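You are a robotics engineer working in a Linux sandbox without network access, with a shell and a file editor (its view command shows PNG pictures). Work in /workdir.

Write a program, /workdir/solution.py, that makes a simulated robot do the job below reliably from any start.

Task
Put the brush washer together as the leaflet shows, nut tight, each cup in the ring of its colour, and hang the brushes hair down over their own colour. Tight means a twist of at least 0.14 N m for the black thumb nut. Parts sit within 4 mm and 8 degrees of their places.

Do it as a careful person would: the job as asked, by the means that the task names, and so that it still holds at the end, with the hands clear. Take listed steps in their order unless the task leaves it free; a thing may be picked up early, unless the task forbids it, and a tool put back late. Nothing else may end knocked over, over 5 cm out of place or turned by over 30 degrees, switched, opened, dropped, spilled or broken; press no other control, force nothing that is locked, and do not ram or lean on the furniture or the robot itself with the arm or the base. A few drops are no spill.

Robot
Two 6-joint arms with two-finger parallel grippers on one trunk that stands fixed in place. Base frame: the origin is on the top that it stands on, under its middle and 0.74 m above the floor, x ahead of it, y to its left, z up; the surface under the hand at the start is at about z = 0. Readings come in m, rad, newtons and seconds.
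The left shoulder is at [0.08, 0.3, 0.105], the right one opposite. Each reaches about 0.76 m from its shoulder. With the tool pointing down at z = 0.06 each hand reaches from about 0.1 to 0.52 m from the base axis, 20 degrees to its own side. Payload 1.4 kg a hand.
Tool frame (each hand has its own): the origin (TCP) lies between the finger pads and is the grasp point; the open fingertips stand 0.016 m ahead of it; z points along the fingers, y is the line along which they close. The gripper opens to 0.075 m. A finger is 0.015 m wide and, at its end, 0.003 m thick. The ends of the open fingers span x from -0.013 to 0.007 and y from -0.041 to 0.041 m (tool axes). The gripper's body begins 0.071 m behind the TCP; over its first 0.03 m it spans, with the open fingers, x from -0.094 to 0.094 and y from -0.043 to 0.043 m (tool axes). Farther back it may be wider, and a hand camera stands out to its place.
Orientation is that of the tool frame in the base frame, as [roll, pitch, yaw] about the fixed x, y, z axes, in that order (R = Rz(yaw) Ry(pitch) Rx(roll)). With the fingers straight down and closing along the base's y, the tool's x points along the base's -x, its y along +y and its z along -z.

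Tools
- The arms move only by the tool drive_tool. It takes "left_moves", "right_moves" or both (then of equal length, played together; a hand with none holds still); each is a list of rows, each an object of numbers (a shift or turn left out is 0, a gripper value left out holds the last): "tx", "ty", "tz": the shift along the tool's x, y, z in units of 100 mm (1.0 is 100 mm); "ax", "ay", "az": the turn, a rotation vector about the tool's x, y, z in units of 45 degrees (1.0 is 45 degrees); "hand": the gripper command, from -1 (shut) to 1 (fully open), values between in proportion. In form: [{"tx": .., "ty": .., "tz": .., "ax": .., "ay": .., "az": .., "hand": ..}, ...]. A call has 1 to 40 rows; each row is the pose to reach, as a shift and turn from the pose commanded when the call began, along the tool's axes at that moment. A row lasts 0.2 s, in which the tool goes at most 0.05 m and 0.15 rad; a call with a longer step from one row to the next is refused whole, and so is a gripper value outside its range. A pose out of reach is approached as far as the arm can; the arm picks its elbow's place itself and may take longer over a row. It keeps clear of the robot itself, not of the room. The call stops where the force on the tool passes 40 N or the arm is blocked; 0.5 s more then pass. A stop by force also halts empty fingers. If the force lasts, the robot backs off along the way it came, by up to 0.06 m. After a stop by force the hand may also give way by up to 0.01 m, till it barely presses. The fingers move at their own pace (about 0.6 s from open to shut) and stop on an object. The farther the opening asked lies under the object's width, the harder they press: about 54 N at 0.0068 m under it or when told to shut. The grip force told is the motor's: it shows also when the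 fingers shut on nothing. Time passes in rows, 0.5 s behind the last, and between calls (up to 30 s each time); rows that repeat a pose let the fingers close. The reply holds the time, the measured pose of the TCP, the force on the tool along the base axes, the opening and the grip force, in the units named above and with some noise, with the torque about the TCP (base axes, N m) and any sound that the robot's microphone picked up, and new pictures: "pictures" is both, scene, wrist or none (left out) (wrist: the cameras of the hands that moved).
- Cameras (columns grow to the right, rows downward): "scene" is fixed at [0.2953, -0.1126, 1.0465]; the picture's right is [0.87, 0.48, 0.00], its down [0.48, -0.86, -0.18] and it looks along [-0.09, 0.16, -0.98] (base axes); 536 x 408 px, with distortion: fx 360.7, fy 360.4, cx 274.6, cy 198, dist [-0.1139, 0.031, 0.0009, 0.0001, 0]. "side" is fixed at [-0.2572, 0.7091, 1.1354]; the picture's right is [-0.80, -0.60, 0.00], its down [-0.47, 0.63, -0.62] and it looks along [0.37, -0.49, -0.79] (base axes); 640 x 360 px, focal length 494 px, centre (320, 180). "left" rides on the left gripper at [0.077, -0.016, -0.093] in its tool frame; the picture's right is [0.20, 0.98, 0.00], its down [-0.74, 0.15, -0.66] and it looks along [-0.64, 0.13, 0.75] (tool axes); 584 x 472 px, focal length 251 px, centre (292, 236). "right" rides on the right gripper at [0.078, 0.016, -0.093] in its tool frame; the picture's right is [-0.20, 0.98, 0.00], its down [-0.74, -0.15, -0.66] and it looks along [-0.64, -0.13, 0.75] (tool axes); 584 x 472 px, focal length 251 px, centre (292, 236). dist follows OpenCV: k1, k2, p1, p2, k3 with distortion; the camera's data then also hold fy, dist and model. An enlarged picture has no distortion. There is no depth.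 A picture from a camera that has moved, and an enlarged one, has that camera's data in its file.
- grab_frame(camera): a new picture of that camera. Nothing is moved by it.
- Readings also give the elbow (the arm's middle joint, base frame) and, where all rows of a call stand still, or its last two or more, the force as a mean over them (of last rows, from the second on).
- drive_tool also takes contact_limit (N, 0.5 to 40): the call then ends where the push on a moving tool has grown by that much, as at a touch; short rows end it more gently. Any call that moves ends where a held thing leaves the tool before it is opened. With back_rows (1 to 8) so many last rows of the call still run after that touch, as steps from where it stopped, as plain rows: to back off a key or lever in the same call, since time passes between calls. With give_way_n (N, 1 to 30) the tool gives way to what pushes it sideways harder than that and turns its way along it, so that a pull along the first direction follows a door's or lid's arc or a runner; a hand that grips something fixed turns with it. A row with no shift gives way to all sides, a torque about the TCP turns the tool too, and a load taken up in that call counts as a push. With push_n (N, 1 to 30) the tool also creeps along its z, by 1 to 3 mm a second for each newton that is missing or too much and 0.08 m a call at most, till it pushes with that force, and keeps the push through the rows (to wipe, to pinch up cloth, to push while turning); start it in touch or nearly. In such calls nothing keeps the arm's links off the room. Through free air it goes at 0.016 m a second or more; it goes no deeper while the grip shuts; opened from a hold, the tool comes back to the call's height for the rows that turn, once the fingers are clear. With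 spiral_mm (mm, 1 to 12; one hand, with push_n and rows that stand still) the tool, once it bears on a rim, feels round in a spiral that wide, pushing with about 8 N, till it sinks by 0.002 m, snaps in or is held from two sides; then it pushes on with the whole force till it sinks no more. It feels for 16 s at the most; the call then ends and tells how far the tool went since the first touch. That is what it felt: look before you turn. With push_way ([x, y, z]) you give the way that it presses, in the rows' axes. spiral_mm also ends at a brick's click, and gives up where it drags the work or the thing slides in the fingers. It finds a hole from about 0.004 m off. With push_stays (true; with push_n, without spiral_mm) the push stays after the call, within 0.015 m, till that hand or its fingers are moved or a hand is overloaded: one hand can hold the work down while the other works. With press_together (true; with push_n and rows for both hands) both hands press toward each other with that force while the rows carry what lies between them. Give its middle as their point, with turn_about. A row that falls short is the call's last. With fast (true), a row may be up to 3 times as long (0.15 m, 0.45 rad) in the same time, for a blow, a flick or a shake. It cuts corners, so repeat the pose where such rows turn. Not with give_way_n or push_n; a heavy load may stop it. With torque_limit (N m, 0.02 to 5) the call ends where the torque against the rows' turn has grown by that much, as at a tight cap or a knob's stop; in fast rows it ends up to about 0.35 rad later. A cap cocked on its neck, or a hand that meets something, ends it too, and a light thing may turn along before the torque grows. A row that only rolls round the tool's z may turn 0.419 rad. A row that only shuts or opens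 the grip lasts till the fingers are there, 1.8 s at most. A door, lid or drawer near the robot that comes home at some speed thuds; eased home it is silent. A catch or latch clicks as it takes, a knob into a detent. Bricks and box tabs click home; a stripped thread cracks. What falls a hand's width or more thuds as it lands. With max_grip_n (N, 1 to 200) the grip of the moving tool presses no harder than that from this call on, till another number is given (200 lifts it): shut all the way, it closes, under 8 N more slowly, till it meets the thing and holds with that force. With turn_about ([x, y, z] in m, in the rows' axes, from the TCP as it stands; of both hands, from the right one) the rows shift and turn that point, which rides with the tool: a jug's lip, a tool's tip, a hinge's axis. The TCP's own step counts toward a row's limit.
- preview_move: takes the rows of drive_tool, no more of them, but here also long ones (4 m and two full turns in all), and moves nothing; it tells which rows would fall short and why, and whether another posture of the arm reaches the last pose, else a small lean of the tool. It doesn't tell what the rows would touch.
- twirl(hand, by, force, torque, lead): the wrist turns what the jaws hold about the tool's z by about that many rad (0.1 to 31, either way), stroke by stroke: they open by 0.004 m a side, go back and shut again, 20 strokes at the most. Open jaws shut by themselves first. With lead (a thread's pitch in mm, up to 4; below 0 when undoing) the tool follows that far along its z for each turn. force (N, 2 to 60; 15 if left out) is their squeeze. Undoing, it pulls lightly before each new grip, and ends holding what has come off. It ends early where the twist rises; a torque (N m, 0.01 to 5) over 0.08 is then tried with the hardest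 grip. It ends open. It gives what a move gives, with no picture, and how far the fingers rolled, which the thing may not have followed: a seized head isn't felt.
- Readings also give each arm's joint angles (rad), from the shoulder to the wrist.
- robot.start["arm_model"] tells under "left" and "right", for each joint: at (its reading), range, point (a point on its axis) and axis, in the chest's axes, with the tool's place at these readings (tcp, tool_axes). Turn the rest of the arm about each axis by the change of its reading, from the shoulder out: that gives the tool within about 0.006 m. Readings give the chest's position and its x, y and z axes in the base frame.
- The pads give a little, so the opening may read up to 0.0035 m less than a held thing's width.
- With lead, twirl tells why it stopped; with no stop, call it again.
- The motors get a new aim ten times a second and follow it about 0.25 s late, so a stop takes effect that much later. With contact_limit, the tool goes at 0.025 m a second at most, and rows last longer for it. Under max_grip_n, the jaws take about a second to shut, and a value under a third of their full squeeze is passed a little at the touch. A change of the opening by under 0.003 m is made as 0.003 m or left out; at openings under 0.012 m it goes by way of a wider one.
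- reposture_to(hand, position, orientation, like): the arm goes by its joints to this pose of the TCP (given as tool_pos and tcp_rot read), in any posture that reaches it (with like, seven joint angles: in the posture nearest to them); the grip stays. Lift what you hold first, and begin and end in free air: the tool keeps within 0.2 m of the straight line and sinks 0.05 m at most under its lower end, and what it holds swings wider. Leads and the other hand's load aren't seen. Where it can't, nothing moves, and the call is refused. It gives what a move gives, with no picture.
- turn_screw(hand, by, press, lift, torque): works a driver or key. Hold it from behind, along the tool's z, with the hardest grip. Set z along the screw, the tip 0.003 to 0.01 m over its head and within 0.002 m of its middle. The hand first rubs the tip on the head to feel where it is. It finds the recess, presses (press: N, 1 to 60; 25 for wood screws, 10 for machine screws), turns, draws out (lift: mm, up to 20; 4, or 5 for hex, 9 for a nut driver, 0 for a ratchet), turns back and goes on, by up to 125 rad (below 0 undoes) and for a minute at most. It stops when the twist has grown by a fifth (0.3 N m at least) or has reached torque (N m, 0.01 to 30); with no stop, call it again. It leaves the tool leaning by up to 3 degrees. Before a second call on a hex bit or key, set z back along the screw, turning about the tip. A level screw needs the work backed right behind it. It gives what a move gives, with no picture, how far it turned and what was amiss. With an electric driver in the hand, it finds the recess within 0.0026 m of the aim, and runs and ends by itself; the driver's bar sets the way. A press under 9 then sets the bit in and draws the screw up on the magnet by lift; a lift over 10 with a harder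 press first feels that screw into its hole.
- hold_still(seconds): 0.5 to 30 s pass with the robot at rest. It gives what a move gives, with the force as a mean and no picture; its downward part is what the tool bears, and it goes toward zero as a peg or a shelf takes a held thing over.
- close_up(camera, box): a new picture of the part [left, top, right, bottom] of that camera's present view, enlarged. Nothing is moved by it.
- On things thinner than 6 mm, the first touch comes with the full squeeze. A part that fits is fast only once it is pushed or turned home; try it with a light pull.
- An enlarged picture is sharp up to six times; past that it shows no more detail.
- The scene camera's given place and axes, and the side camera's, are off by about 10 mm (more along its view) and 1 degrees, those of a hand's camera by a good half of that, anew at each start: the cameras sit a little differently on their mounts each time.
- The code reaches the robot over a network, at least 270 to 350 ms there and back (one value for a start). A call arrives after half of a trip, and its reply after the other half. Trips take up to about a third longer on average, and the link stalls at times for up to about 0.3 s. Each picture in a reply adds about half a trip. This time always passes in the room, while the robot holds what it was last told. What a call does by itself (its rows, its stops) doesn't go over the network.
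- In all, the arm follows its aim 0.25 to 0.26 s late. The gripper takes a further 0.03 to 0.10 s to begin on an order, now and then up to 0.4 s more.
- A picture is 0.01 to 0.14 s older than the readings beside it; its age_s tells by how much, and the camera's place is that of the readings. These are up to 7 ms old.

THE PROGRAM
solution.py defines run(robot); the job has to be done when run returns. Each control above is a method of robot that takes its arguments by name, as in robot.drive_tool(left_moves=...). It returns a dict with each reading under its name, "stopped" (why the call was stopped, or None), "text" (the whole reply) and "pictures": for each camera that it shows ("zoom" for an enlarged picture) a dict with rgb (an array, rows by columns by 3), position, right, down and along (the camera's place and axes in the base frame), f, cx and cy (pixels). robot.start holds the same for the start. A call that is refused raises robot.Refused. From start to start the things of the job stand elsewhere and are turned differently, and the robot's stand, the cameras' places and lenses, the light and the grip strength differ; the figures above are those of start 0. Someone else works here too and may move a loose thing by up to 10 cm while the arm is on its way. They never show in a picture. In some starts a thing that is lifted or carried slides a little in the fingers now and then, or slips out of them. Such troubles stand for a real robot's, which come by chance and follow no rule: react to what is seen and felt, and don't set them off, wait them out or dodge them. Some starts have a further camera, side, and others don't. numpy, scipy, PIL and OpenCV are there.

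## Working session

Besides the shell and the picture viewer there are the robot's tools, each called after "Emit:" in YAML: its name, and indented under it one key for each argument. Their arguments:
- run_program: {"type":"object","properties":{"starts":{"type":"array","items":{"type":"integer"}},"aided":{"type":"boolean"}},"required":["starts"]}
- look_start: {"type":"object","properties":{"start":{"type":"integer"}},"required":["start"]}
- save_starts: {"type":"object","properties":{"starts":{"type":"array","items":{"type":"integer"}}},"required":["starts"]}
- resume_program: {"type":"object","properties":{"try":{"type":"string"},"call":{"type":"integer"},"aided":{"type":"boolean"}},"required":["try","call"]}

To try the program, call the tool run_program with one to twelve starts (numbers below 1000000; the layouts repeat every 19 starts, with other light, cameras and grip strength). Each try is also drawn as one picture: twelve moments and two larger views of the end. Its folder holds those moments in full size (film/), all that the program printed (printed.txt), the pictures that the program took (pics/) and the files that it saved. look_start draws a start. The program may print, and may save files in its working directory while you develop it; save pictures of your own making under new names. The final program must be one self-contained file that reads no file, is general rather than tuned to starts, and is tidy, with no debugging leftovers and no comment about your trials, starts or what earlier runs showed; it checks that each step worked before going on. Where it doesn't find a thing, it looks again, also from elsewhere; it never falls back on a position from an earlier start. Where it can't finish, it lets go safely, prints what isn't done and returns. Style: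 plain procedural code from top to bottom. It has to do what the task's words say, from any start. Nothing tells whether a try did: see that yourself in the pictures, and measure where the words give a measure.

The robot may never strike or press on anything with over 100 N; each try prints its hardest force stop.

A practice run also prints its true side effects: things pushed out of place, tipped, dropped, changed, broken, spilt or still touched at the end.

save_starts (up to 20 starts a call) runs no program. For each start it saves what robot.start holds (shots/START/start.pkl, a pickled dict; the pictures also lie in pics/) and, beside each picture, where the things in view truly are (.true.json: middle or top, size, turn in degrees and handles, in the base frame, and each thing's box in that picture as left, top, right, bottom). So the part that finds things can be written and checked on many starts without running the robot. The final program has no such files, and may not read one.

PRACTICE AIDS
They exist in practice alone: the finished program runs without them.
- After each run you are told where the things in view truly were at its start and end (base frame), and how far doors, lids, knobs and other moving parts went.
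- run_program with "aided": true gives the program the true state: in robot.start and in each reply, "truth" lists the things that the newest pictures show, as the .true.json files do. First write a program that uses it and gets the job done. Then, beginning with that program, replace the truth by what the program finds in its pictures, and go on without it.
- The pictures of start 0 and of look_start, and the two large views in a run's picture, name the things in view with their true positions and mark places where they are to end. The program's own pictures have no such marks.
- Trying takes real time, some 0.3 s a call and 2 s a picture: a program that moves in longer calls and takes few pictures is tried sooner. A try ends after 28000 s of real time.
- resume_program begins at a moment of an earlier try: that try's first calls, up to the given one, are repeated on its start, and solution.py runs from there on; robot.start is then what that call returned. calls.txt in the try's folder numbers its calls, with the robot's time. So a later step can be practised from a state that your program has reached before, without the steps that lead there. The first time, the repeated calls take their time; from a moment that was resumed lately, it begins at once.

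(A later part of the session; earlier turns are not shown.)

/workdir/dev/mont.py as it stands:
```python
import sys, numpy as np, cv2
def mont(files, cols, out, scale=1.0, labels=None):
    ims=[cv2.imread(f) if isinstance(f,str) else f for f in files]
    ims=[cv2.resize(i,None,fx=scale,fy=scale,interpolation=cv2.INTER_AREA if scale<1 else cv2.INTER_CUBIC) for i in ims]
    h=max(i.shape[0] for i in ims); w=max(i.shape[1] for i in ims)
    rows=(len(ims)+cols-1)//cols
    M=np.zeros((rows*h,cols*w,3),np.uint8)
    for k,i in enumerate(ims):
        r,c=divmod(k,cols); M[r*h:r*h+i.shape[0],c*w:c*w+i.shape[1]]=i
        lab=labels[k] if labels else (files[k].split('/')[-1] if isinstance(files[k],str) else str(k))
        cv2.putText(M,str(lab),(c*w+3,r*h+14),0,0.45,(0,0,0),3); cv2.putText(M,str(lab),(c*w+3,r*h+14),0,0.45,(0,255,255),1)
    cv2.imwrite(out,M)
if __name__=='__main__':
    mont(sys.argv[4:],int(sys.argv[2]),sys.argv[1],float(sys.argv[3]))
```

Emit:
run_program:
  starts: [133,134,135,136,137,138,139,140,141,142,143,144]

```text
start 133: the program ran to its end; ended at 1276 s after 542 calls; force stops 0; side effects: none; picture: runs/034_start133/film.png
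truly, at the start (base frame, m): brush washer base middle [0.306, 0.1, 0.018], turned -93.0 degrees; blue rinsing cup middle [0.41, -0.17, 0.023], turned 78.0 degrees; rinsing grid middle [0.192, -0.039, 0.027], turned -84.0 degrees; blue ringed brush middle [0.305, 0.317, 0.022], turned -83.0 degrees; blue ringed brush middle [0.293, 0.409, 0.022], turned -83.0 degrees; red rinsing cup middle [0.474, -0.075, 0.023], turned -148.0 degrees; rinsing grid middle [0.289, -0.131, 0.027], turned 5.0 degrees; red ringed brush middle [0.312, 0.255, 0.022], turned -83.0 degrees; red ringed brush middle [0.297, 0.378, 0.022], turned -83.0 degrees; yellow rinsing cup middle [0.153, -0.136, 0.023], turned 59.0 degrees; rinsing grid middle [0.487, -0.177, 0.027], turned 164.0 degrees; yellow ringed brush middle [0.308, 0.286, 0.022], turned -83.0 degrees; yellow ringed brush middle [0.301, 0.348, 0.022], turned -83.0 degrees; hexagonal post middle [0.447, 0.224, 0.008], turned 84.0 degrees; three-armed hanger middle [0.501, 0.397, 0.01], turned -130.0 degrees; black thumb nut middle [0.144, 0.182, 0.008], turned -5.0 degrees
truly, at the end (base frame, m): brush washer base middle [0.306, 0.1, 0.018], turned -94.0 degrees; blue rinsing cup middle [0.357, 0.097, 0.035], turned 61.0 degrees; rinsing grid middle [0.276, 0.057, 0.043], turned 32.0 degrees; blue ringed brush middle [0.359, 0.112, 0.129], turned -4.0 degrees; blue ringed brush middle [0.357, 0.082, 0.129], turned 116.0 degrees; red rinsing cup middle [0.282, 0.147, 0.035], turned -76.0 degrees; rinsing grid middle [0.282, 0.147, 0.043], turned 31.0 degrees; red ringed brush middle [0.269, 0.14, 0.129], turned 86.0 degrees; red ringed brush middle [0.296, 0.153, 0.129], turned -2.0 degrees; yellow rinsing cup middle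 [0.276, 0.057, 0.035], turned 70.0 degrees; rinsing grid middle [0.359, 0.097, 0.043], turned -96.0 degrees; yellow ringed brush middle [0.29, 0.048, 0.129], turned 90.0 degrees; yellow ringed brush middle [0.265, 0.065, 0.129], turned 94.0 degrees; hexagonal post middle [0.306, 0.1, 0.075], turned -93.0 degrees; three-armed hanger middle [0.303, 0.096, 0.116], turned 146.0 degrees; black thumb nut middle [0.306, 0.1, 0.134], turned 72.0 degrees
All done.

start 134: the program ran to its end; ended at 1296 s after 557 calls; force stops 0; side effects: none; picture: runs/034_start134/film.png
truly, at the start (base frame, m): brush washer base middle [0.29, 0.099, 0.018], turned -94.0 degrees; blue rinsing cup middle [0.316, -0.062, 0.023], turned -96.0 degrees; rinsing grid middle [0.104, -0.088, 0.027], turned -24.0 degrees; blue ringed brush middle [0.309, 0.304, 0.022], turned -99.0 degrees; blue ringed brush middle [0.323, 0.396, 0.022], turned -99.0 degrees; red rinsing cup middle [0.393, -0.068, 0.023], turned -90.0 degrees; rinsing grid middle [0.232, -0.087, 0.027], turned 57.0 degrees; red ringed brush middle [0.299, 0.243, 0.022], turned -99.0 degrees; red ringed brush middle [0.318, 0.366, 0.022], turned -99.0 degrees; yellow rinsing cup middle [0.102, 0.072, 0.023], turned -96.0 degrees; rinsing grid middle [0.4, -0.187, 0.027], turned -147.0 degrees; yellow ringed brush middle [0.304, 0.274, 0.022], turned -99.0 degrees; yellow ringed brush middle [0.313, 0.335, 0.022], turned -99.0 degrees; hexagonal post middle [0.427, 0.115, 0.008], turned 91.0 degrees; three-armed hanger middle [0.503, 0.334, 0.01], turned 95.0 degrees; black thumb nut middle [0.444, 0.009, 0.008], turned -129.0 degrees
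truly, at the end (base frame, m): brush washer base middle [0.29, 0.099, 0.018], turned -94.0 degrees; blue rinsing cup middle [0.341, 0.096, 0.035], turned -84.0 degrees; rinsing grid middle [0.265, 0.145, 0.043], turned -58.0 degrees; blue ringed brush middle [0.343, 0.111, 0.129], turned -3.0 degrees; blue ringed brush middle [0.341, 0.081, 0.129], turned 116.0 degrees; red rinsing cup middle [0.266, 0.146, 0.035], turned -4.0 degrees; rinsing grid middle [0.341, 0.096, 0.043], turned -22.0 degrees; red ringed brush middle [0.281, 0.152, 0.129], turned 2.0 degrees; red ringed brush middle [0.254, 0.14, 0.129], turned 95.0 degrees; yellow rinsing cup middle [0.261, 0.056, 0.035], turned -25.0 degrees; rinsing grid middle [0.262, 0.056, 0.043], turned -120.0 degrees; yellow ringed brush middle [0.273, 0.048, 0.129], turned 90.0 degrees; yellow ringed brush middle [0.249, 0.065, 0.129], turned 47.0 degrees; hexagonal post middle [0.29, 0.099, 0.075], turned -93.0 degrees; three-armed hanger middle [0.288, 0.104, 0.116], turned 26.0 degrees; black thumb nut middle [0.29, 0.099, 0.134], turned 139.0 degrees
Trying to fit in the second yellow brush: the fingers met something on their way down to the second yellow brush.
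All done.

start 135: the program ran to its end; ended at 1776 s after 678 calls; force stops 0; side effects: none; picture: runs/034_start135/film.png
truly, at the start (base frame, m): brush washer base middle [0.331, 0.112, 0.018], turned -91.0 degrees; blue rinsing cup middle [0.09, 0.039, 0.023], turned -96.0 degrees; rinsing grid middle [0.208, -0.177, 0.027], turned 0.0 degrees; blue ringed brush middle [0.215, 0.317, 0.022], turned -89.0 degrees; blue ringed brush middle [0.214, 0.41, 0.022], turned -89.0 degrees; red rinsing cup middle [0.391, -0.074, 0.023], turned -22.0 degrees; rinsing grid middle [0.283, -0.078, 0.027], turned -179.0 degrees; red ringed brush middle [0.216, 0.255, 0.022], turned -89.0 degrees; red ringed brush middle [0.214, 0.379, 0.022], turned -89.0 degrees; yellow rinsing cup middle [0.195, -0.034, 0.023], turned -111.0 degrees; rinsing grid middle [0.475, -0.129, 0.027], turned 77.0 degrees; yellow ringed brush middle [0.216, 0.286, 0.022], turned -89.0 degrees; yellow ringed brush middle [0.215, 0.348, 0.022], turned -89.0 degrees; hexagonal post middle [0.482, 0.143, 0.008], turned 99.0 degrees; three-armed hanger middle [0.522, 0.389, 0.01], turned 167.0 degrees; black thumb nut middle [0.326, -0.145, 0.008], turned -120.0 degrees
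truly, at the end (base frame, m): brush washer base middle [0.331, 0.112, 0.018], turned -91.0 degrees; blue rinsing cup middle [0.382, 0.111, 0.035], turned 112.0 degrees; rinsing grid middle [0.382, 0.109, 0.043], turned -61.0 degrees; blue ringed brush middle [0.212, 0.27, 0.022], turned -88.0 degrees; blue ringed brush middle [0.383, 0.094, 0.128], turned -174.0 degrees; red rinsing cup middle [0.306, 0.157, 0.035], turned -94.0 degrees; rinsing grid middle [0.305, 0.157, 0.043], turned -165.0 degrees; red ringed brush middle [0.214, 0.209, 0.022], turned -88.0 degrees; red ringed brush middle [0.21, 0.333, 0.022], turned -88.0 degrees; yellow rinsing cup middle [0.304, 0.067, 0.035], turned 128.0 degrees; rinsing grid middle [0.304, 0.068, 0.043], turned 147.0 degrees; yellow ringed brush middle [0.213, 0.24, 0.022], turned -88.0 degrees; yellow ringed brush middle [0.211, 0.302, 0.022], turned -88.0 degrees; hexagonal post middle [0.331, 0.112, 0.075], turned 26.0 degrees; three-armed hanger middle [0.329, 0.108, 0.116], turned 147.0 degrees; black thumb nut middle [0.331, 0.112, 0.134], turned -127.0 degrees
up has slipped out of the fingers.
Trying to fit in the red cup: the right arm was stopped on its way: stopped in row 1 (right hand): the held thing left the tool; the commanded pose is now the measured one.
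Trying to fit in the hanger: the hanger has slipped out of the fingers.
Trying to fit in the first blue brush: the fingers met something on their way down to the first blue brush.
Trying to fit in the first blue brush: the first blue brush is not where it was.
Trying to fit in the first blue brush: the first blue brush has been moved.
Trying to fit in the first blue brush: the first blue brush is not where it was.
Trying to fit in the first blue brush: the first blue brush has been moved.
Trying to fit in the second blue brush: the second blue brush is not where it was.
Trying to fit in the second blue brush: the second blue brush is not where it was.
Trying to fit in the second blue brush: the second blue brush is not where it was.
Trying to fit in the second blue brush: the second blue brush is not in its seat.
Trying to fit in the second blue brush: the second blue brush is not where it was.
Trying to fit in the second blue brush: the second blue brush is not where it was.
Trying to fit in the second blue brush: the pose is out of reach.
Trying to fit in the second blue brush: the second blue brush is not where it was.
Trying to fit in the second blue brush: the second blue brush is not in its seat.
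Trying to fit in the second blue brush: the second blue brush is not where it was.
Trying to fit in the second blue brush: the second blue brush is not where it was.
Trying to fit in the second blue brush: the second blue brush is not where it was.
Trying to fit in the second blue brush: the second blue brush is not in its seat.
Trying to fit in the second blue brush: the second blue brush is not where it was.
Trying to fit in the second blue brush: the second blue brush is not where it was.
Trying to fit in the second blue brush: the second blue brush is not where it was.
Trying to fit in the second blue brush: the second blue brush is not in its seat.
Trying to fit in the second blue brush: the second blue brush is not where it was.
Trying to fit in the second blue brush: the second blue brush is not where it was.
Trying to fit in the second blue brush: the second blue brush is not where it was.
Not done: fit in the second blue brush, fit in the first red brush, fit in the second red brush, fit in the first yellow brush, fit in the second yellow brush

start 136: the program ran to its end; ended at 1247 s after 522 calls; force stops 0; side effects: none; picture: runs/034_start136/film.png
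truly, at the start (base frame, m): brush washer base middle [0.325, 0.2, 0.018], turned -90.0 degrees; blue rinsing cup middle [0.335, 0.007, 0.023], turned -45.0 degrees; rinsing grid middle [0.196, -0.101, 0.027], turned 55.0 degrees; blue ringed brush middle [0.292, 0.417, 0.022], turned -104.0 degrees; blue ringed brush middle [0.314, 0.507, 0.022], turned -104.0 degrees; red rinsing cup middle [0.082, 0.076, 0.023], turned -160.0 degrees; rinsing grid middle [0.34, -0.088, 0.027], turned -90.0 degrees; red ringed brush middle [0.277, 0.357, 0.022], turned -104.0 degrees; red ringed brush middle [0.307, 0.477, 0.022], turned -104.0 degrees; yellow rinsing cup middle [0.171, 0.151, 0.023], turned -113.0 degrees; rinsing grid middle [0.429, 0.031, 0.027], turned 51.0 degrees; yellow ringed brush middle [0.285, 0.387, 0.022], turned -104.0 degrees; yellow ringed brush middle [0.3, 0.447, 0.022], turned -104.0 degrees; hexagonal post middle [0.453, 0.267, 0.008], turned 87.0 degrees; three-armed hanger middle [0.535, 0.46, 0.01], turned 9.0 degrees; black thumb nut middle [0.447, -0.098, 0.008], turned -37.0 degrees
truly, at the end (base frame, m): brush washer base middle [0.325, 0.2, 0.018], turned -90.0 degrees; blue rinsing cup middle [0.377, 0.201, 0.035], turned 29.0 degrees; rinsing grid middle [0.298, 0.245, 0.043], turned 25.0 degrees; blue ringed brush middle [0.377, 0.215, 0.129], turned 29.0 degrees; blue ringed brush middle [0.376, 0.185, 0.129], turned 120.0 degrees; red rinsing cup middle [0.299, 0.245, 0.035], turned 154.0 degrees; rinsing grid middle [0.378, 0.2, 0.043], turned -120.0 degrees; red ringed brush middle [0.311, 0.253, 0.129], turned 26.0 degrees; red ringed brush middle [0.285, 0.238, 0.129], turned 114.0 degrees; yellow rinsing cup middle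 [0.299, 0.156, 0.035], turned 8.0 degrees; rinsing grid middle [0.298, 0.157, 0.043], turned 156.0 degrees; yellow ringed brush middle [0.286, 0.163, 0.129], turned 110.0 degrees; yellow ringed brush middle [0.311, 0.148, 0.129], turned 109.0 degrees; hexagonal post middle [0.325, 0.2, 0.075], turned 30.0 degrees; three-armed hanger middle [0.322, 0.204, 0.116], turned 30.0 degrees; black thumb nut middle [0.325, 0.2, 0.134], turned -83.0 degrees
All done.

start 137: the program ran to its end; ended at 1413 s after 576 calls; force stops 0; side effects: none; picture: runs/034_start137/film.png
truly, at the start (base frame, m): brush washer base middle [0.281, 0.055, 0.018], turned -95.0 degrees; blue rinsing cup middle [0.113, 0.013, 0.023], turned 81.0 degrees; rinsing grid middle [0.436, -0.271, 0.027], turned -43.0 degrees; blue ringed brush middle [0.232, 0.265, 0.022], turned -79.0 degrees; blue ringed brush middle [0.213, 0.356, 0.022], turned -79.0 degrees; red rinsing cup middle [0.369, -0.177, 0.023], turned -93.0 degrees; rinsing grid middle [0.281, -0.134, 0.027], turned 133.0 degrees; red ringed brush middle [0.244, 0.204, 0.022], turned -79.0 degrees; red ringed brush middle [0.22, 0.326, 0.022], turned -79.0 degrees; yellow rinsing cup middle [0.074, -0.085, 0.023], turned 157.0 degrees; rinsing grid middle [0.141, -0.232, 0.027], turned -61.0 degrees; yellow ringed brush middle [0.238, 0.234, 0.022], turned -79.0 degrees; yellow ringed brush middle [0.226, 0.295, 0.022], turned -79.0 degrees; hexagonal post middle [0.423, 0.063, 0.008], turned 102.0 degrees; three-armed hanger middle [0.442, 0.334, 0.01], turned -67.0 degrees; black thumb nut middle [0.455, -0.132, 0.008], turned 108.0 degrees
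truly, at the end (base frame, m): brush washer base middle [0.281, 0.055, 0.018], turned -95.0 degrees; blue rinsing cup middle [0.333, 0.051, 0.035], turned -89.0 degrees; rinsing grid middle [0.333, 0.052, 0.043], turned 116.0 degrees; blue ringed brush middle [0.331, 0.034, 0.129], turned -7.0 degrees; blue ringed brush middle [0.334, 0.064, 0.129], turned -31.0 degrees; red rinsing cup middle [0.259, 0.102, 0.035], turned 6.0 degrees; rinsing grid middle [0.259, 0.101, 0.043], turned 172.0 degrees; red ringed brush middle [0.247, 0.097, 0.129], turned 83.0 degrees; red ringed brush middle [0.275, 0.109, 0.129], turned 86.0 degrees; yellow rinsing cup middle [0.25, 0.012, 0.035], turned -149.0 degrees; rinsing grid middle [0.25, 0.013, 0.043], turned -82.0 degrees; yellow ringed brush middle [0.261, 0.004, 0.129], turned 86.0 degrees; yellow ringed brush middle [0.238, 0.023, 0.129], turned 105.0 degrees; hexagonal post middle [0.281, 0.055, 0.075], turned 85.0 degrees; three-armed hanger middle [0.285, 0.055, 0.116], turned -97.0 degrees; black thumb nut middle [0.281, 0.055, 0.134], turned -150.0 degrees
All done.

start 138: the program ran to its end; ended at 1395 s after 603 calls; force stops 0; side effects: none; picture: runs/034_start138/film.png
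truly, at the start (base frame, m): brush washer base middle [0.279, 0.049, 0.018], turned -96.0 degrees; blue rinsing cup middle [0.197, -0.138, 0.023], turned -21.0 degrees; rinsing grid middle [0.133, 0.013, 0.027], turned -16.0 degrees; blue ringed brush middle [0.22, 0.253, 0.022], turned -96.0 degrees; blue ringed brush middle [0.229, 0.346, 0.022], turned -96.0 degrees; red rinsing cup middle [0.373, -0.11, 0.023], turned 16.0 degrees; rinsing grid middle [0.289, -0.116, 0.027], turned 122.0 degrees; red ringed brush middle [0.214, 0.191, 0.022], turned -96.0 degrees; red ringed brush middle [0.226, 0.315, 0.022], turned -96.0 degrees; yellow rinsing cup middle [0.126, 0.11, 0.023], turned 113.0 degrees; rinsing grid middle [0.423, -0.205, 0.027], turned 41.0 degrees; yellow ringed brush middle [0.217, 0.222, 0.022], turned -96.0 degrees; yellow ringed brush middle [0.223, 0.284, 0.022], turned -96.0 degrees; hexagonal post middle [0.43, 0.1, 0.008], turned 101.0 degrees; three-armed hanger middle [0.471, 0.343, 0.01], turned 63.0 degrees; black thumb nut middle [0.515, 0.214, 0.008], turned -105.0 degrees
truly, at the end (base frame, m): brush washer base middle [0.279, 0.049, 0.018], turned -96.0 degrees; blue rinsing cup middle [0.33, 0.044, 0.035], turned -27.0 degrees; rinsing grid middle [0.258, 0.096, 0.043], turned -66.0 degrees; blue ringed brush middle [0.328, 0.028, 0.129], turned -160.0 degrees; blue ringed brush middle [0.332, 0.058, 0.129], turned -36.0 degrees; red rinsing cup middle [0.258, 0.097, 0.035], turned -170.0 degrees; rinsing grid middle [0.248, 0.008, 0.043], turned 86.0 degrees; red ringed brush middle [0.245, 0.092, 0.129], turned 91.0 degrees; red ringed brush middle [0.273, 0.103, 0.129], turned -43.0 degrees; yellow rinsing cup middle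 [0.248, 0.007, 0.035], turned -147.0 degrees; rinsing grid middle [0.331, 0.045, 0.043], turned 125.0 degrees; yellow ringed brush middle [0.259, 0.0, 0.129], turned 122.0 degrees; yellow ringed brush middle [0.235, 0.018, 0.129], turned 134.0 degrees; hexagonal post middle [0.278, 0.049, 0.075], turned 84.0 degrees; three-armed hanger middle [0.277, 0.054, 0.116], turned 22.0 degrees; black thumb nut middle [0.278, 0.049, 0.134], turned -170.0 degrees
All done.

start 139: the program ran to its end; ended at 1376 s after 592 calls; force stops 0; side effects: none; picture: runs/034_start139/film.png
truly, at the start (base frame, m): brush washer base middle [0.337, 0.105, 0.018], turned -85.0 degrees; blue rinsing cup middle [0.322, -0.047, 0.023], turned -116.0 degrees; rinsing grid middle [0.105, 0.032, 0.027], turned -34.0 degrees; blue ringed brush middle [0.298, 0.318, 0.022], turned -94.0 degrees; blue ringed brush middle [0.304, 0.411, 0.022], turned -94.0 degrees; red rinsing cup middle [0.458, -0.11, 0.023], turned 139.0 degrees; rinsing grid middle [0.304, -0.16, 0.027], turned 120.0 degrees; red ringed brush middle [0.294, 0.256, 0.022], turned -94.0 degrees; red ringed brush middle [0.302, 0.38, 0.022], turned -94.0 degrees; yellow rinsing cup middle [0.189, 0.075, 0.023], turned 82.0 degrees; rinsing grid middle [0.184, -0.063, 0.027], turned -26.0 degrees; yellow ringed brush middle [0.296, 0.287, 0.022], turned -94.0 degrees; yellow ringed brush middle [0.3, 0.349, 0.022], turned -94.0 degrees; hexagonal post middle [0.469, 0.121, 0.008], turned 92.0 degrees; three-armed hanger middle [0.571, 0.338, 0.01], turned -51.0 degrees; black thumb nut middle [0.392, -0.037, 0.008], turned 67.0 degrees
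truly, at the end (base frame, m): brush washer base middle [0.337, 0.105, 0.018], turned -85.0 degrees; blue rinsing cup middle [0.389, 0.109, 0.035], turned 37.0 degrees; rinsing grid middle [0.389, 0.11, 0.043], turned -16.0 degrees; blue ringed brush middle [0.391, 0.091, 0.129], turned -2.0 degrees; blue ringed brush middle [0.388, 0.122, 0.129], turned -2.0 degrees; red rinsing cup middle [0.308, 0.147, 0.035], turned 123.0 degrees; rinsing grid middle [0.309, 0.147, 0.043], turned -132.0 degrees; red ringed brush middle [0.323, 0.156, 0.129], turned 3.0 degrees; red ringed brush middle [0.297, 0.14, 0.129], turned 105.0 degrees; yellow rinsing cup middle [0.315, 0.058, 0.035], turned -168.0 degrees; rinsing grid middle [0.315, 0.057, 0.043], turned 128.0 degrees; yellow ringed brush middle [0.301, 0.065, 0.129], turned 104.0 degrees; yellow ringed brush middle [0.327, 0.051, 0.129], turned 100.0 degrees; hexagonal post middle [0.337, 0.104, 0.075], turned 35.0 degrees; three-armed hanger middle [0.342, 0.105, 0.116], turned -87.0 degrees; black thumb nut middle [0.337, 0.105, 0.134], turned -4.0 degrees
Trying to fit in the red cup: the red cup has slipped out of the fingers.
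All done.

start 140: the program ran to its end; ended at 1355 s after 567 calls; force stops 0; side effects: none; picture: runs/034_start140/film.png
truly, at the start (base frame, m): brush washer base middle [0.326, 0.193, 0.018], turned -87.0 degrees; blue rinsing cup middle [0.176, 0.102, 0.023], turned 146.0 degrees; rinsing grid middle [0.267, -0.066, 0.027], turned 8.0 degrees; blue ringed brush middle [0.212, 0.407, 0.022], turned -76.0 degrees; blue ringed brush middle [0.19, 0.497, 0.022], turned -76.0 degrees; red rinsing cup middle [0.355, 0.047, 0.023], turned 70.0 degrees; rinsing grid middle [0.369, -0.07, 0.027], turned 97.0 degrees; red ringed brush middle [0.227, 0.347, 0.022], turned -76.0 degrees; red ringed brush middle [0.198, 0.467, 0.022], turned -76.0 degrees; yellow rinsing cup middle [0.179, 0.0, 0.023], turned 94.0 degrees; rinsing grid middle [0.473, -0.061, 0.027], turned -87.0 degrees; yellow ringed brush middle [0.22, 0.377, 0.022], turned -76.0 degrees; yellow ringed brush middle [0.205, 0.437, 0.022], turned -76.0 degrees; hexagonal post middle [0.479, 0.222, 0.008], turned 112.0 degrees; three-armed hanger middle [0.6, 0.482, 0.01], turned -35.0 degrees; black thumb nut middle [0.467, 0.045, 0.008], turned -11.0 degrees
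truly, at the end (base frame, m): brush washer base middle [0.326, 0.193, 0.018], turned -87.0 degrees; blue rinsing cup middle [0.378, 0.195, 0.035], turned 103.0 degrees; rinsing grid middle [0.301, 0.148, 0.043], turned 86.0 degrees; blue ringed brush middle [0.379, 0.18, 0.129], turned -31.0 degrees; blue ringed brush middle [0.377, 0.21, 0.129], turned 5.0 degrees; red rinsing cup middle [0.297, 0.236, 0.035], turned 42.0 degrees; rinsing grid middle [0.298, 0.235, 0.043], turned 83.0 degrees; red ringed brush middle [0.311, 0.246, 0.129], turned 123.0 degrees; red ringed brush middle [0.286, 0.23, 0.129], turned 25.0 degrees; yellow rinsing cup middle [0.301, 0.147, 0.035], turned 141.0 degrees; rinsing grid middle [0.377, 0.196, 0.043], turned -130.0 degrees; yellow ringed brush middle [0.315, 0.14, 0.129], turned 75.0 degrees; yellow ringed brush middle [0.289, 0.154, 0.129], turned 111.0 degrees; hexagonal post middle [0.326, 0.193, 0.075], turned 34.0 degrees; three-armed hanger middle [0.33, 0.193, 0.116], turned -88.0 degrees; black thumb nut middle [0.326, 0.193, 0.134], turned -4.0 degrees
All done.

start 141: the program ran to its end; ended at 1339 s after 562 calls; force stops 0; side effects: none; picture: runs/034_start141/film.png
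truly, at the start (base frame, m): brush washer base middle [0.325, 0.05, 0.018], turned -90.0 degrees; blue rinsing cup middle [0.096, 0.042, 0.023], turned -110.0 degrees; rinsing grid middle [0.176, -0.123, 0.027], turned -83.0 degrees; blue ringed brush middle [0.265, 0.267, 0.022], turned -99.0 degrees; blue ringed brush middle [0.28, 0.359, 0.022], turned -99.0 degrees; red rinsing cup middle [0.419, -0.163, 0.023], turned 177.0 degrees; rinsing grid middle [0.463, -0.066, 0.027], turned -154.0 degrees; red ringed brush middle [0.255, 0.206, 0.022], turned -99.0 degrees; red ringed brush middle [0.275, 0.328, 0.022], turned -99.0 degrees; yellow rinsing cup middle [0.326, -0.217, 0.023], turned 58.0 degrees; rinsing grid middle [0.461, -0.25, 0.027], turned 85.0 degrees; yellow ringed brush middle [0.26, 0.236, 0.022], turned -99.0 degrees; yellow ringed brush middle [0.27, 0.298, 0.022], turned -99.0 degrees; hexagonal post middle [0.49, 0.136, 0.008], turned 107.0 degrees; three-armed hanger middle [0.579, 0.31, 0.01], turned -97.0 degrees; black thumb nut middle [0.184, -0.011, 0.008], turned 109.0 degrees
truly, at the end (base frame, m): brush washer base middle [0.325, 0.05, 0.018], turned -90.0 degrees; blue rinsing cup middle [0.377, 0.05, 0.035], turned 115.0 degrees; rinsing grid middle [0.298, 0.007, 0.043], turned -142.0 degrees; blue ringed brush middle [0.378, 0.066, 0.129], turned -2.0 degrees; blue ringed brush middle [0.378, 0.036, 0.129], turned 4.0 degrees; red rinsing cup middle [0.298, 0.095, 0.035], turned -153.0 degrees; rinsing grid middle [0.377, 0.051, 0.043], turned -154.0 degrees; red ringed brush middle [0.312, 0.103, 0.129], turned -16.0 degrees; red ringed brush middle [0.286, 0.087, 0.129], turned 94.0 degrees; yellow rinsing cup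 middle [0.298, 0.006, 0.035], turned -166.0 degrees; rinsing grid middle [0.3, 0.095, 0.043], turned 131.0 degrees; yellow ringed brush middle [0.288, 0.013, 0.129], turned 99.0 degrees; yellow ringed brush middle [0.313, -0.002, 0.129], turned 138.0 degrees; hexagonal post middle [0.325, 0.05, 0.075], turned 31.0 degrees; three-armed hanger middle [0.33, 0.05, 0.116], turned -89.0 degrees; black thumb nut middle [0.325, 0.05, 0.134], turned 126.0 degrees
All done.

start 142: the program ran to its end; ended at 1377 s after 573 calls; force stops 0; side effects: none; picture: runs/034_start142/film.png
truly, at the start (base frame, m): brush washer base middle [0.299, 0.055, 0.018], turned -94.0 degrees; blue rinsing cup middle [0.167, -0.201, 0.023], turned 113.0 degrees; rinsing grid middle [0.281, -0.157, 0.027], turned 64.0 degrees; blue ringed brush middle [0.353, 0.251, 0.022], turned -89.0 degrees; blue ringed brush middle [0.352, 0.344, 0.022], turned -89.0 degrees; red rinsing cup middle [0.388, -0.176, 0.023], turned -9.0 degrees; rinsing grid middle [0.106, -0.027, 0.027], turned 97.0 degrees; red ringed brush middle [0.354, 0.189, 0.022], turned -89.0 degrees; red ringed brush middle [0.352, 0.313, 0.022], turned -89.0 degrees; yellow rinsing cup middle [0.461, -0.283, 0.023], turned -68.0 degrees; rinsing grid middle [0.364, -0.093, 0.027], turned -3.0 degrees; yellow ringed brush middle [0.354, 0.22, 0.022], turned -89.0 degrees; yellow ringed brush middle [0.353, 0.282, 0.022], turned -89.0 degrees; hexagonal post middle [0.455, 0.038, 0.008], turned 96.0 degrees; three-armed hanger middle [0.581, 0.315, 0.01], turned 77.0 degrees; black thumb nut middle [0.453, -0.096, 0.008], turned -153.0 degrees
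truly, at the end (base frame, m): brush washer base middle [0.299, 0.055, 0.018], turned -94.0 degrees; blue rinsing cup middle [0.351, 0.051, 0.035], turned 156.0 degrees; rinsing grid middle [0.274, 0.102, 0.043], turned 31.0 degrees; blue ringed brush middle [0.351, 0.068, 0.129], turned -11.0 degrees; blue ringed brush middle [0.35, 0.038, 0.129], turned -3.0 degrees; red rinsing cup middle [0.275, 0.101, 0.035], turned -132.0 degrees; rinsing grid middle [0.271, 0.012, 0.043], turned -130.0 degrees; red ringed brush middle [0.287, 0.108, 0.129], turned 0.0 degrees; red ringed brush middle [0.261, 0.094, 0.129], turned 104.0 degrees; yellow rinsing cup middle [0.27, 0.012, 0.035], turned -116.0 degrees; rinsing grid middle [0.351, 0.051, 0.043], turned -5.0 degrees; yellow ringed brush middle [0.259, 0.019, 0.129], turned 96.0 degrees; yellow ringed brush middle [0.284, 0.003, 0.129], turned 99.0 degrees; hexagonal post middle [0.299, 0.055, 0.075], turned 27.0 degrees; three-armed hanger middle [0.297, 0.059, 0.116], turned 28.0 degrees; black thumb nut middle [0.299, 0.055, 0.134], turned -95.0 degrees
All done.

start 143: the program ran to its end; ended at 1344 s after 568 calls; force stops 0; side effects: none; picture: runs/034_start143/film.png
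truly, at the start (base frame, m): brush washer base middle [0.329, 0.106, 0.018], turned -88.0 degrees; blue rinsing cup middle [0.18, 0.036, 0.023], turned 179.0 degrees; rinsing grid middle [0.256, -0.047, 0.027], turned 156.0 degrees; blue ringed brush middle [0.283, 0.303, 0.022], turned -87.0 degrees; blue ringed brush middle [0.278, 0.396, 0.022], turned -87.0 degrees; red rinsing cup middle [0.434, -0.04, 0.023], turned 101.0 degrees; rinsing grid middle [0.137, -0.232, 0.027], turned -23.0 degrees; red ringed brush middle [0.287, 0.241, 0.022], turned -87.0 degrees; red ringed brush middle [0.28, 0.365, 0.022], turned -87.0 degrees; yellow rinsing cup middle [0.071, 0.084, 0.023], turned 63.0 degrees; rinsing grid middle [0.341, -0.088, 0.027], turned 53.0 degrees; yellow ringed brush middle [0.285, 0.272, 0.022], turned -87.0 degrees; yellow ringed brush middle [0.281, 0.334, 0.022], turned -87.0 degrees; hexagonal post middle [0.495, 0.159, 0.008], turned 88.0 degrees; three-armed hanger middle [0.51, 0.356, 0.01], turned -163.0 degrees; black thumb nut middle [0.161, 0.182, 0.008], turned 94.0 degrees
truly, at the end (base frame, m): brush washer base middle [0.329, 0.106, 0.018], turned -88.0 degrees; blue rinsing cup middle [0.381, 0.107, 0.035], turned -162.0 degrees; rinsing grid middle [0.302, 0.15, 0.043], turned 114.0 degrees; blue ringed brush middle [0.382, 0.095, 0.129], turned 0.0 degrees; blue ringed brush middle [0.38, 0.125, 0.129], turned 5.0 degrees; red rinsing cup middle [0.301, 0.15, 0.035], turned 104.0 degrees; rinsing grid middle [0.305, 0.061, 0.043], turned 160.0 degrees; red ringed brush middle [0.288, 0.141, 0.129], turned 101.0 degrees; red ringed brush middle [0.312, 0.158, 0.129], turned 3.0 degrees; yellow rinsing cup middle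 [0.304, 0.061, 0.035], turned 140.0 degrees; rinsing grid middle [0.381, 0.108, 0.043], turned -34.0 degrees; yellow ringed brush middle [0.319, 0.053, 0.129], turned 94.0 degrees; yellow ringed brush middle [0.294, 0.067, 0.129], turned 102.0 degrees; hexagonal post middle [0.329, 0.106, 0.075], turned -88.0 degrees; three-armed hanger middle [0.327, 0.102, 0.116], turned 154.0 degrees; black thumb nut middle [0.329, 0.106, 0.134], turned -155.0 degrees
All done.

start 144: the program ran to its end; ended at 1317 s after 563 calls; force stops 0; side effects: none; picture: runs/034_start144/film.png
truly, at the start (base frame, m): brush washer base middle [0.253, 0.104, 0.018], turned -88.0 degrees; blue rinsing cup middle [0.307, -0.053, 0.023], turned 82.0 degrees; rinsing grid middle [0.387, -0.095, 0.027], turned 109.0 degrees; blue ringed brush middle [0.267, 0.304, 0.022], turned -77.0 degrees; blue ringed brush middle [0.245, 0.395, 0.022], turned -77.0 degrees; red rinsing cup middle [0.343, -0.183, 0.023], turned 81.0 degrees; rinsing grid middle [0.416, -0.003, 0.027], turned 13.0 degrees; red ringed brush middle [0.281, 0.244, 0.022], turned -77.0 degrees; red ringed brush middle [0.252, 0.365, 0.022], turned -77.0 degrees; yellow rinsing cup middle [0.124, -0.1, 0.023], turned -177.0 degrees; rinsing grid middle [0.472, -0.195, 0.027], turned -150.0 degrees; yellow ringed brush middle [0.274, 0.274, 0.022], turned -77.0 degrees; yellow ringed brush middle [0.259, 0.334, 0.022], turned -77.0 degrees; hexagonal post middle [0.467, 0.139, 0.008], turned 115.0 degrees; three-armed hanger middle [0.559, 0.394, 0.01], turned -119.0 degrees; black thumb nut middle [0.461, -0.084, 0.008], turned -4.0 degrees
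truly, at the end (base frame, m): brush washer base middle [0.253, 0.104, 0.018], turned -88.0 degrees; blue rinsing cup middle [0.305, 0.106, 0.035], turned 101.0 degrees; rinsing grid middle [0.224, 0.148, 0.043], turned -160.0 degrees; blue ringed brush middle [0.305, 0.12, 0.129], turned 1.0 degrees; blue ringed brush middle [0.306, 0.091, 0.129], turned -28.0 degrees; red rinsing cup middle [0.225, 0.148, 0.035], turned 129.0 degrees; rinsing grid middle [0.306, 0.107, 0.043], turned 45.0 degrees; red ringed brush middle [0.213, 0.14, 0.129], turned 87.0 degrees; red ringed brush middle [0.238, 0.156, 0.129], turned -3.0 degrees; yellow rinsing cup middle [0.229, 0.058, 0.035], turned -171.0 degrees; rinsing grid middle [0.228, 0.058, 0.043], turned -147.0 degrees; yellow ringed brush middle [0.242, 0.052, 0.129], turned 85.0 degrees; yellow ringed brush middle [0.216, 0.066, 0.129], turned 100.0 degrees; hexagonal post middle [0.253, 0.104, 0.075], turned 32.0 degrees; three-armed hanger middle [0.251, 0.1, 0.116], turned 152.0 degrees; black thumb nut middle [0.253, 0.104, 0.134], turned 75.0 degrees
Trying to fit in the grid for the red cup: the grid for the red cup is not where it was.
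All done.
```

```bash
cd /workdir/runs/034_start135; ls; ls pics | wc -l; cat printed.txt | head -20; wc -l calls.txt
```

```text
calls.txt
film
film.png
pics
printed.txt
solution.py
496
Trying to fit in the red cup: the red cup has slipped out of the fingers.
Trying to fit in the red cup: the right arm was stopped on its way: stopped in row 1 (right hand): the held thing left the tool; the commanded pose is now the measured one.
Trying to fit in the hanger: the hanger has slipped out of the fingers.
Trying to fit in the first blue brush: the fingers met something on their way down to the first blue brush.
Trying to fit in the first blue brush: the first blue brush is not where it was.
Trying to fit in the first blue brush: the first blue brush has been moved.
Trying to fit in the first blue brush: the first blue brush is not where it was.
Trying to fit in the first blue brush: the first blue brush has been moved.
Trying to fit in the second blue brush: the second blue brush is not where it was.
Trying to fit in the second blue brush: the second blue brush is not where it was.
Trying to fit in the second blue brush: the second blue brush is not where it was.
Trying to fit in the second blue brush: the second blue brush is not in its seat.
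Trying to fit in the second blue brush: the second blue brush is not where it was.
Trying to fit in the second blue brush: the second blue brush is not where it was.
Trying to fit in the second blue brush: the pose is out of reach.
Trying to fit in the second blue brush: the second blue brush is not where it was.
Trying to fit in the second blue brush: the second blue brush is not in its seat.
Trying to fit in the second blue brush: the second blue brush is not where it was.
Trying to fit in the second blue brush: the second blue brush is not where it was.
Trying to fit in the second blue brush: the second blue brush is not where it was.
678 calls.txt
```

View /workdir/runs/034_start135/film.png

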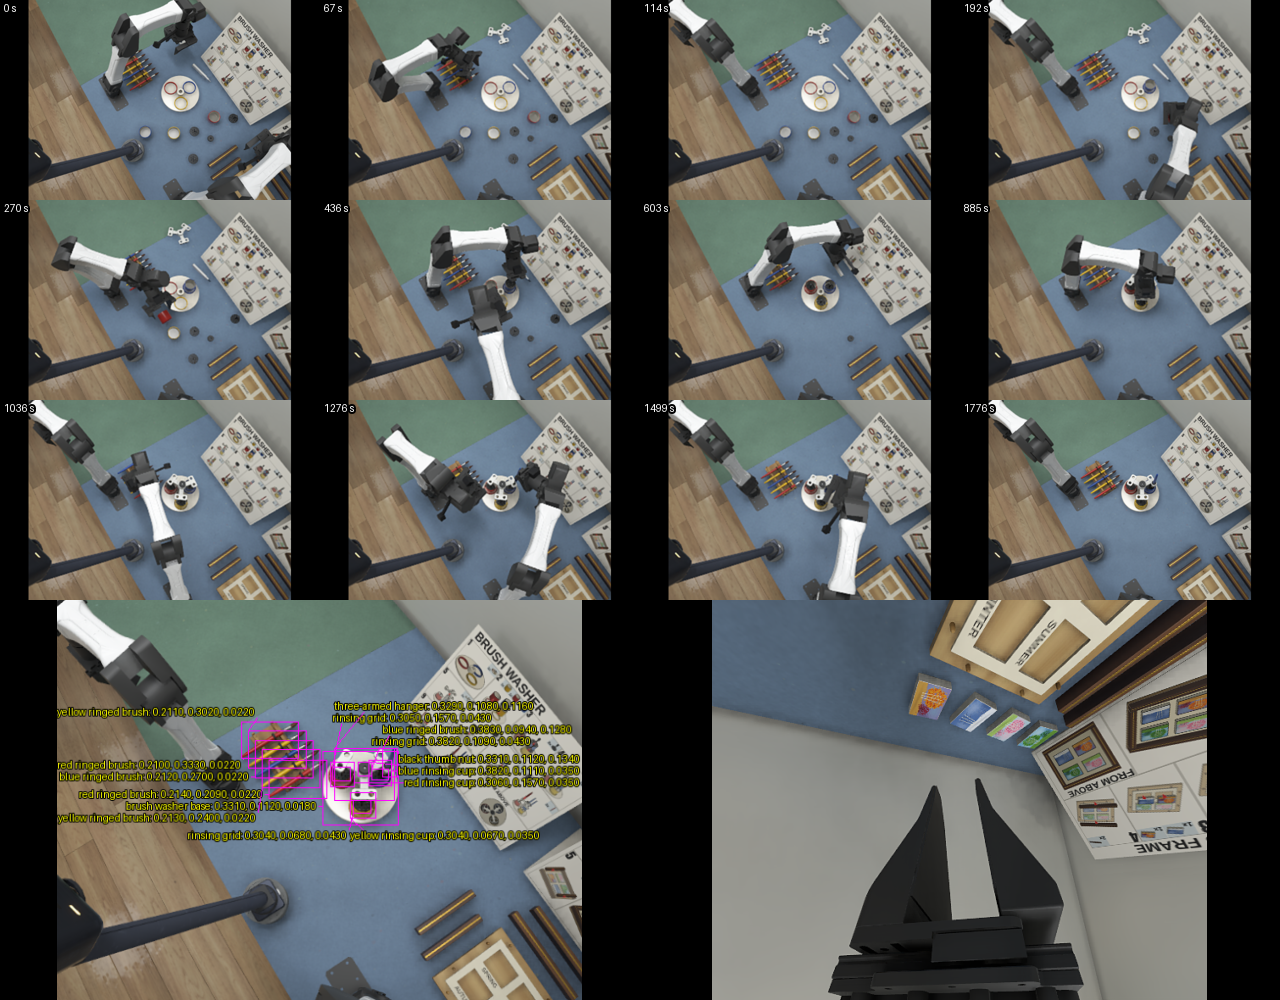

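```bash
cd /workdir/runs/034_start135; ls film; awk 'NR>=395 && NR<=470' calls.txt | cut -c1-210; ls pics | sed -n '230,330p' | tr '\n' ' '
```

```text
00_0s.png
01_67s.png
02_114s.png
03_192s.png
04_270s.png
05_436s.png
06_603s.png
07_885s.png
08_1036s.png
09_1276s.png
10_1499s.png
11_1776s.png
395 871.9 s drive_tool
396 873.3 s drive_tool
397 876.9 s drive_tool
398 879.0 s drive_tool
399 885.0 s drive_tool
400 886.4 s drive_tool
401 890.0 s drive_tool
402 892.0 s drive_tool
403 898.0 s drive_tool
404 899.5 s drive_tool
405 903.1 s drive_tool
406 905.1 s drive_tool
407 911.1 s drive_tool
408 912.6 s drive_tool
409 916.2 s drive_tool
410 918.5 s drive_tool
411 924.5 s drive_tool
412 925.9 s drive_tool
413 929.5 s drive_tool
414 931.6 s drive_tool
415 937.6 s drive_tool
416 939.0 s drive_tool
417 942.6 s drive_tool
418 944.6 s drive_tool
419 950.7 s drive_tool
420 952.5 s drive_tool
421 956.1 s drive_tool
422 958.3 s drive_tool
423 964.3 s drive_tool
424 965.7 s drive_tool
425 969.3 s drive_tool
426 971.4 s drive_tool
427 977.8 s drive_tool
428 979.2 s drive_tool
429 980.2 s reposture_to
430 983.3 s drive_tool
431 985.3 s drive_tool
432 987.4 s drive_tool
433 988.8 s drive_tool
434 989.8 s reposture_to
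435 991.0 s drive_tool
436 993.3 s drive_tool
437 995.4 s drive_tool
438 996.9 s drive_tool
439 997.9 s reposture_to
440 999.1 s drive_tool
441 1001.1 s drive_tool
442 1001.5 s close_up
443 1007.6 s drive_tool
444 1017.2 s drive_tool
445 1019.2 s drive_tool
446 1019.5 s close_up
447 1021.6 s drive_tool
448 1024.2 s drive_tool
449 1025.8 s drive_tool
450 1027.6 s drive_tool
451 1029.2 s drive_tool
452 1030.8 s drive_tool
453 1033.5 s drive_tool
454 1036.3 s drive_tool
455 1037.3 s reposture_to
456 1038.8 s drive_tool
457 1039.1 s close_up
458 1047.6 s drive_tool
459 1047.9 s grab_frame
460 1056.5 s drive_tool
461 1061.8 s drive_tool
462 1062.1 s grab_frame
463 1070.7 s drive_tool
464 1077.4 s drive_tool
465 1077.7 s grab_frame
466 1086.9 s drive_tool
467 1091.7 s drive_tool
468 1092.0 s grab_frame
469 1094.6 s drive_tool
470 1095.0 s grab_frame
360_zoom.png 366_zoom.json 366_zoom.png 368_zoom.json 368_zoom.png 370_zoom.json 370_zoom.png 371_zoom.json 371_zoom.png 375_zoom.json 375_zoom.png 376_zoom.json 376_zoom.png 377_zoom.json 377_zoom.png 383_zoom.json 383_zoom.png 384_zoom.json 384_zoom.png 389_zoom.json 389_zoom.png 394_zoom.json 394_zoom.png 396_zoom.json 396_zoom.png 398_zoom.json 398_zoom.png 399_zoom.json 399_zoom.png 403_zoom.json 403_zoom.png 404_zoom.json 404_zoom.png 405_zoom.json 405_zoom.png 407_zoom.json 407_zoom.png 408_zoom.json 408_zoom.png 409_zoom.json 409_zoom.png 416_zoom.json 416_zoom.png 417_zoom.json 417_zoom.png 421_zoom.json 421_zoom.png 493_zoom.json 493_zoom.png 497_zoom.json 497_zoom.png 509_zoom.json 509_zoom.png 511_right.json 511_right.png 514_left.json 514_left.png 517_right.json 517_right.png 521_left.json 521_left.png 523_left.json 523_left.png 525_left.json 525_left.png 527_left.json 527_left.png 531_zoom.json 531_zoom.png 533_zoom.json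 533_zoom.png 537_zoom.json 537_zoom.png 539_zoom.json 539_zoom.png 541_zoom.json 541_zoom.png 543_zoom.json 543_zoom.png 548_zoom.json 548_zoom.png 555_zoom.json 555_zoom.png 559_zoom.json 559_zoom.png 564_zoom.json 564_zoom.png 568_zoom.json 568_zoom.png 570_zoom.json 570_zoom.png 577_zoom.json 577_zoom.png 579_zoom.json 579_zoom.png 588_zoom.json 588_zoom.png 589_zoom.json 589_zoom.png 594_zoom.json 594_zoom.png 
```

```bash
cd /workdir/runs/034_start135; python3 /workdir/dev/mont.py /workdir/view/m1.png 3 0.75 film/07_885s.png film/08_1036s.png film/09_1276s.png pics/497_zoom.png pics/509_zoom.png pics/511_right.png pics/514_left.png pics/517_right.png pics/521_left.png; cat pics/497_zoom.json | head -c 600; echo; cat pics/509_zoom.json | head -c 600
```

```text
{"position": [0.3099, 0.2055, 0.1373], "right": [-0.2256, -0.8358, -0.5005], "down": [-0.5791, -0.2981, 0.7588], "along": [-0.7834, 0.4609, -0.4168], "f": 365.7, "cx": 320.6, "cy": 344.0, "age_s": 0.038}
{"position": [0.3122, 0.206, 0.1226], "right": [-0.2318, -0.8459, -0.4804], "down": [-0.5768, -0.2782, 0.7681], "along": [-0.7834, 0.4552, -0.4233], "f": 344.7, "cx": 363.9, "cy": 324.3, "age_s": 0.038}
```

View /workdir/view/m1.png

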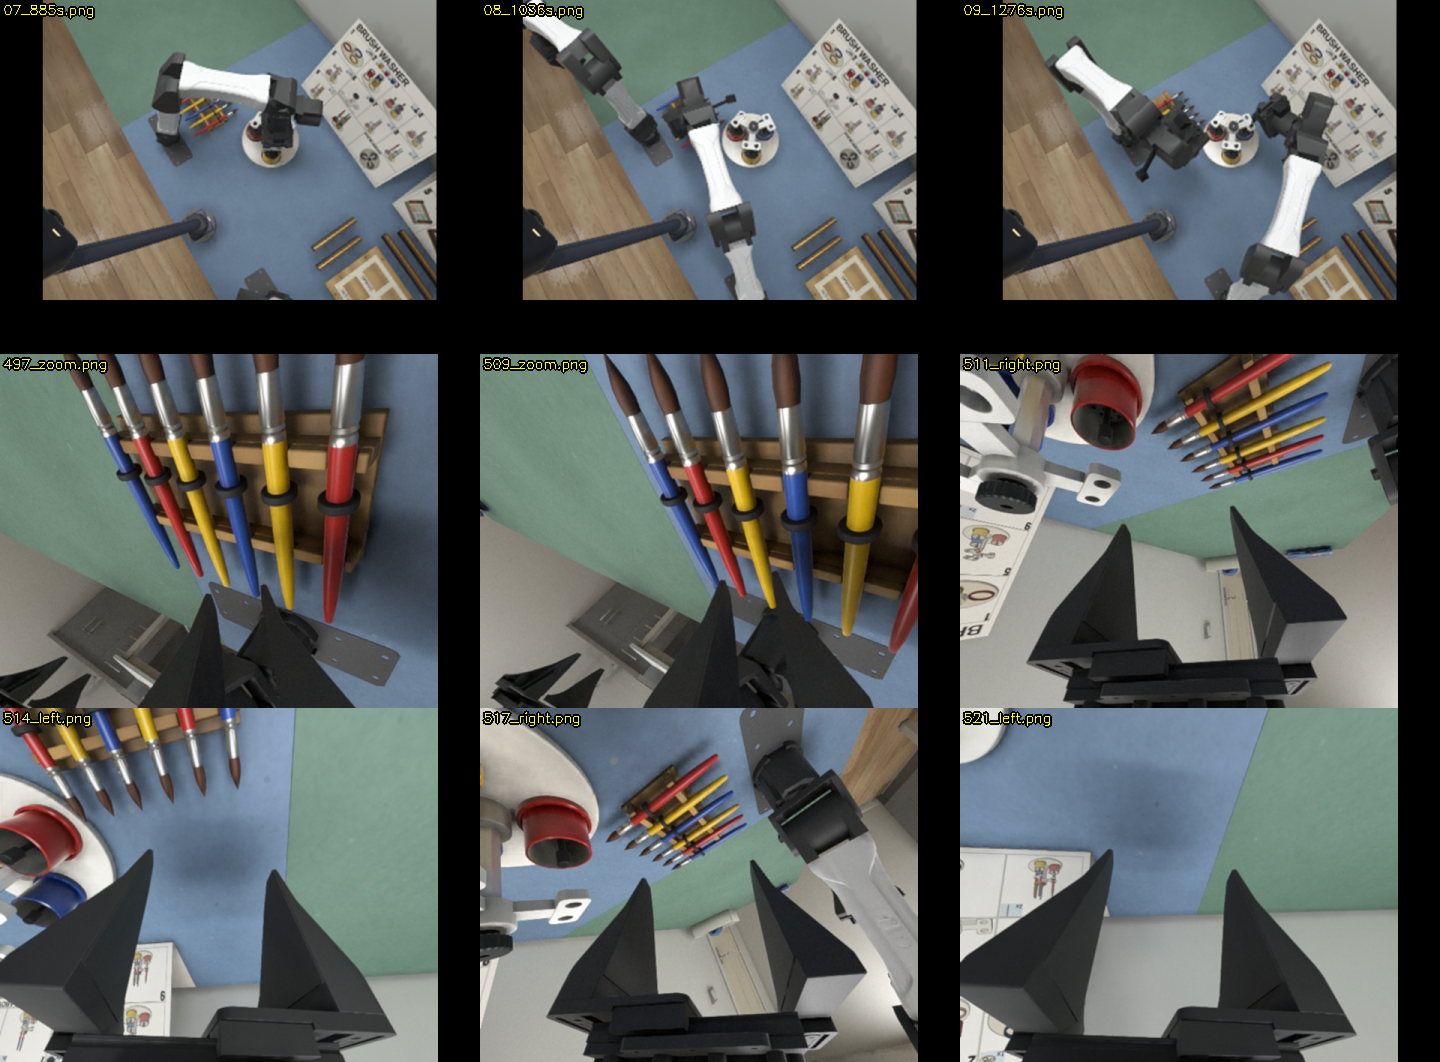

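```bash
cd /workdir; cat > solution.py <<'EOF'
def run(robot):
    for key in ("clock", "right_tool_pos", "right_tcp_rot", "right_ft_force", "right_width", "stopped"):
        print(key, robot.start.get(key))
EOF
```

```text
(no output)
```

Emit:
resume_program:
  try: "034_start135"
  call: 447

```text
start 135: the program ran to its end; ended at 1022 s after 0 calls; force stops 0; side effects: none; picture: runs/035_start135/film.png
truly, at the start (base frame, m): brush washer base middle [0.331, 0.112, 0.018], turned -91.0 degrees; blue rinsing cup middle [0.09, 0.039, 0.023], turned -96.0 degrees; rinsing grid middle [0.208, -0.177, 0.027], turned 0.0 degrees; blue ringed brush middle [0.215, 0.317, 0.022], turned -89.0 degrees; blue ringed brush middle [0.214, 0.41, 0.022], turned -89.0 degrees; red rinsing cup middle [0.391, -0.074, 0.023], turned -22.0 degrees; rinsing grid middle [0.283, -0.078, 0.027], turned -179.0 degrees; red ringed brush middle [0.216, 0.255, 0.022], turned -89.0 degrees; red ringed brush middle [0.214, 0.379, 0.022], turned -89.0 degrees; yellow rinsing cup middle [0.195, -0.034, 0.023], turned -111.0 degrees; rinsing grid middle [0.475, -0.129, 0.027], turned 77.0 degrees; yellow ringed brush middle [0.216, 0.286, 0.022], turned -89.0 degrees; yellow ringed brush middle [0.215, 0.348, 0.022], turned -89.0 degrees; hexagonal post middle [0.482, 0.143, 0.008], turned 99.0 degrees; three-armed hanger middle [0.522, 0.389, 0.01], turned 167.0 degrees; black thumb nut middle [0.326, -0.145, 0.008], turned -120.0 degrees
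truly, at the end (base frame, m): brush washer base middle [0.331, 0.112, 0.018], turned -91.0 degrees; blue rinsing cup middle [0.382, 0.111, 0.035], turned 112.0 degrees; rinsing grid middle [0.382, 0.109, 0.043], turned -61.0 degrees; blue ringed brush middle [0.215, 0.317, 0.022], turned -89.0 degrees; blue ringed brush middle [0.214, 0.41, 0.022], turned -89.0 degrees; red rinsing cup middle [0.306, 0.157, 0.035], turned -94.0 degrees; rinsing grid middle [0.305, 0.157, 0.043], turned -165.0 degrees; red ringed brush middle [0.216, 0.255, 0.022], turned -89.0 degrees; red ringed brush middle [0.214, 0.379, 0.022], turned -89.0 degrees; yellow rinsing cup middle [0.304, 0.067, 0.035], turned 128.0 degrees; rinsing grid middle [0.304, 0.068, 0.043], turned 147.0 degrees; yellow ringed brush middle [0.216, 0.286, 0.022], turned -89.0 degrees; yellow ringed brush middle [0.215, 0.348, 0.022], turned -89.0 degrees; hexagonal post middle [0.331, 0.112, 0.075], turned 26.0 degrees; three-armed hanger middle [0.328, 0.108, 0.116], turned 141.0 degrees; black thumb nut middle [0.331, 0.112, 0.134], turned -127.0 degrees
clock 1021.6
right_tool_pos [0.2174, 0.2813, 0.077]
right_tcp_rot [-2.534, 0.192, 0.087]
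right_ft_force [-1.2, -4.4, -0.3]
right_width 0.0241
stopped None
```

```bash
cd /workdir; cp /tmp/solution_clean_034.py solution.py
```

```text
(no output)
```

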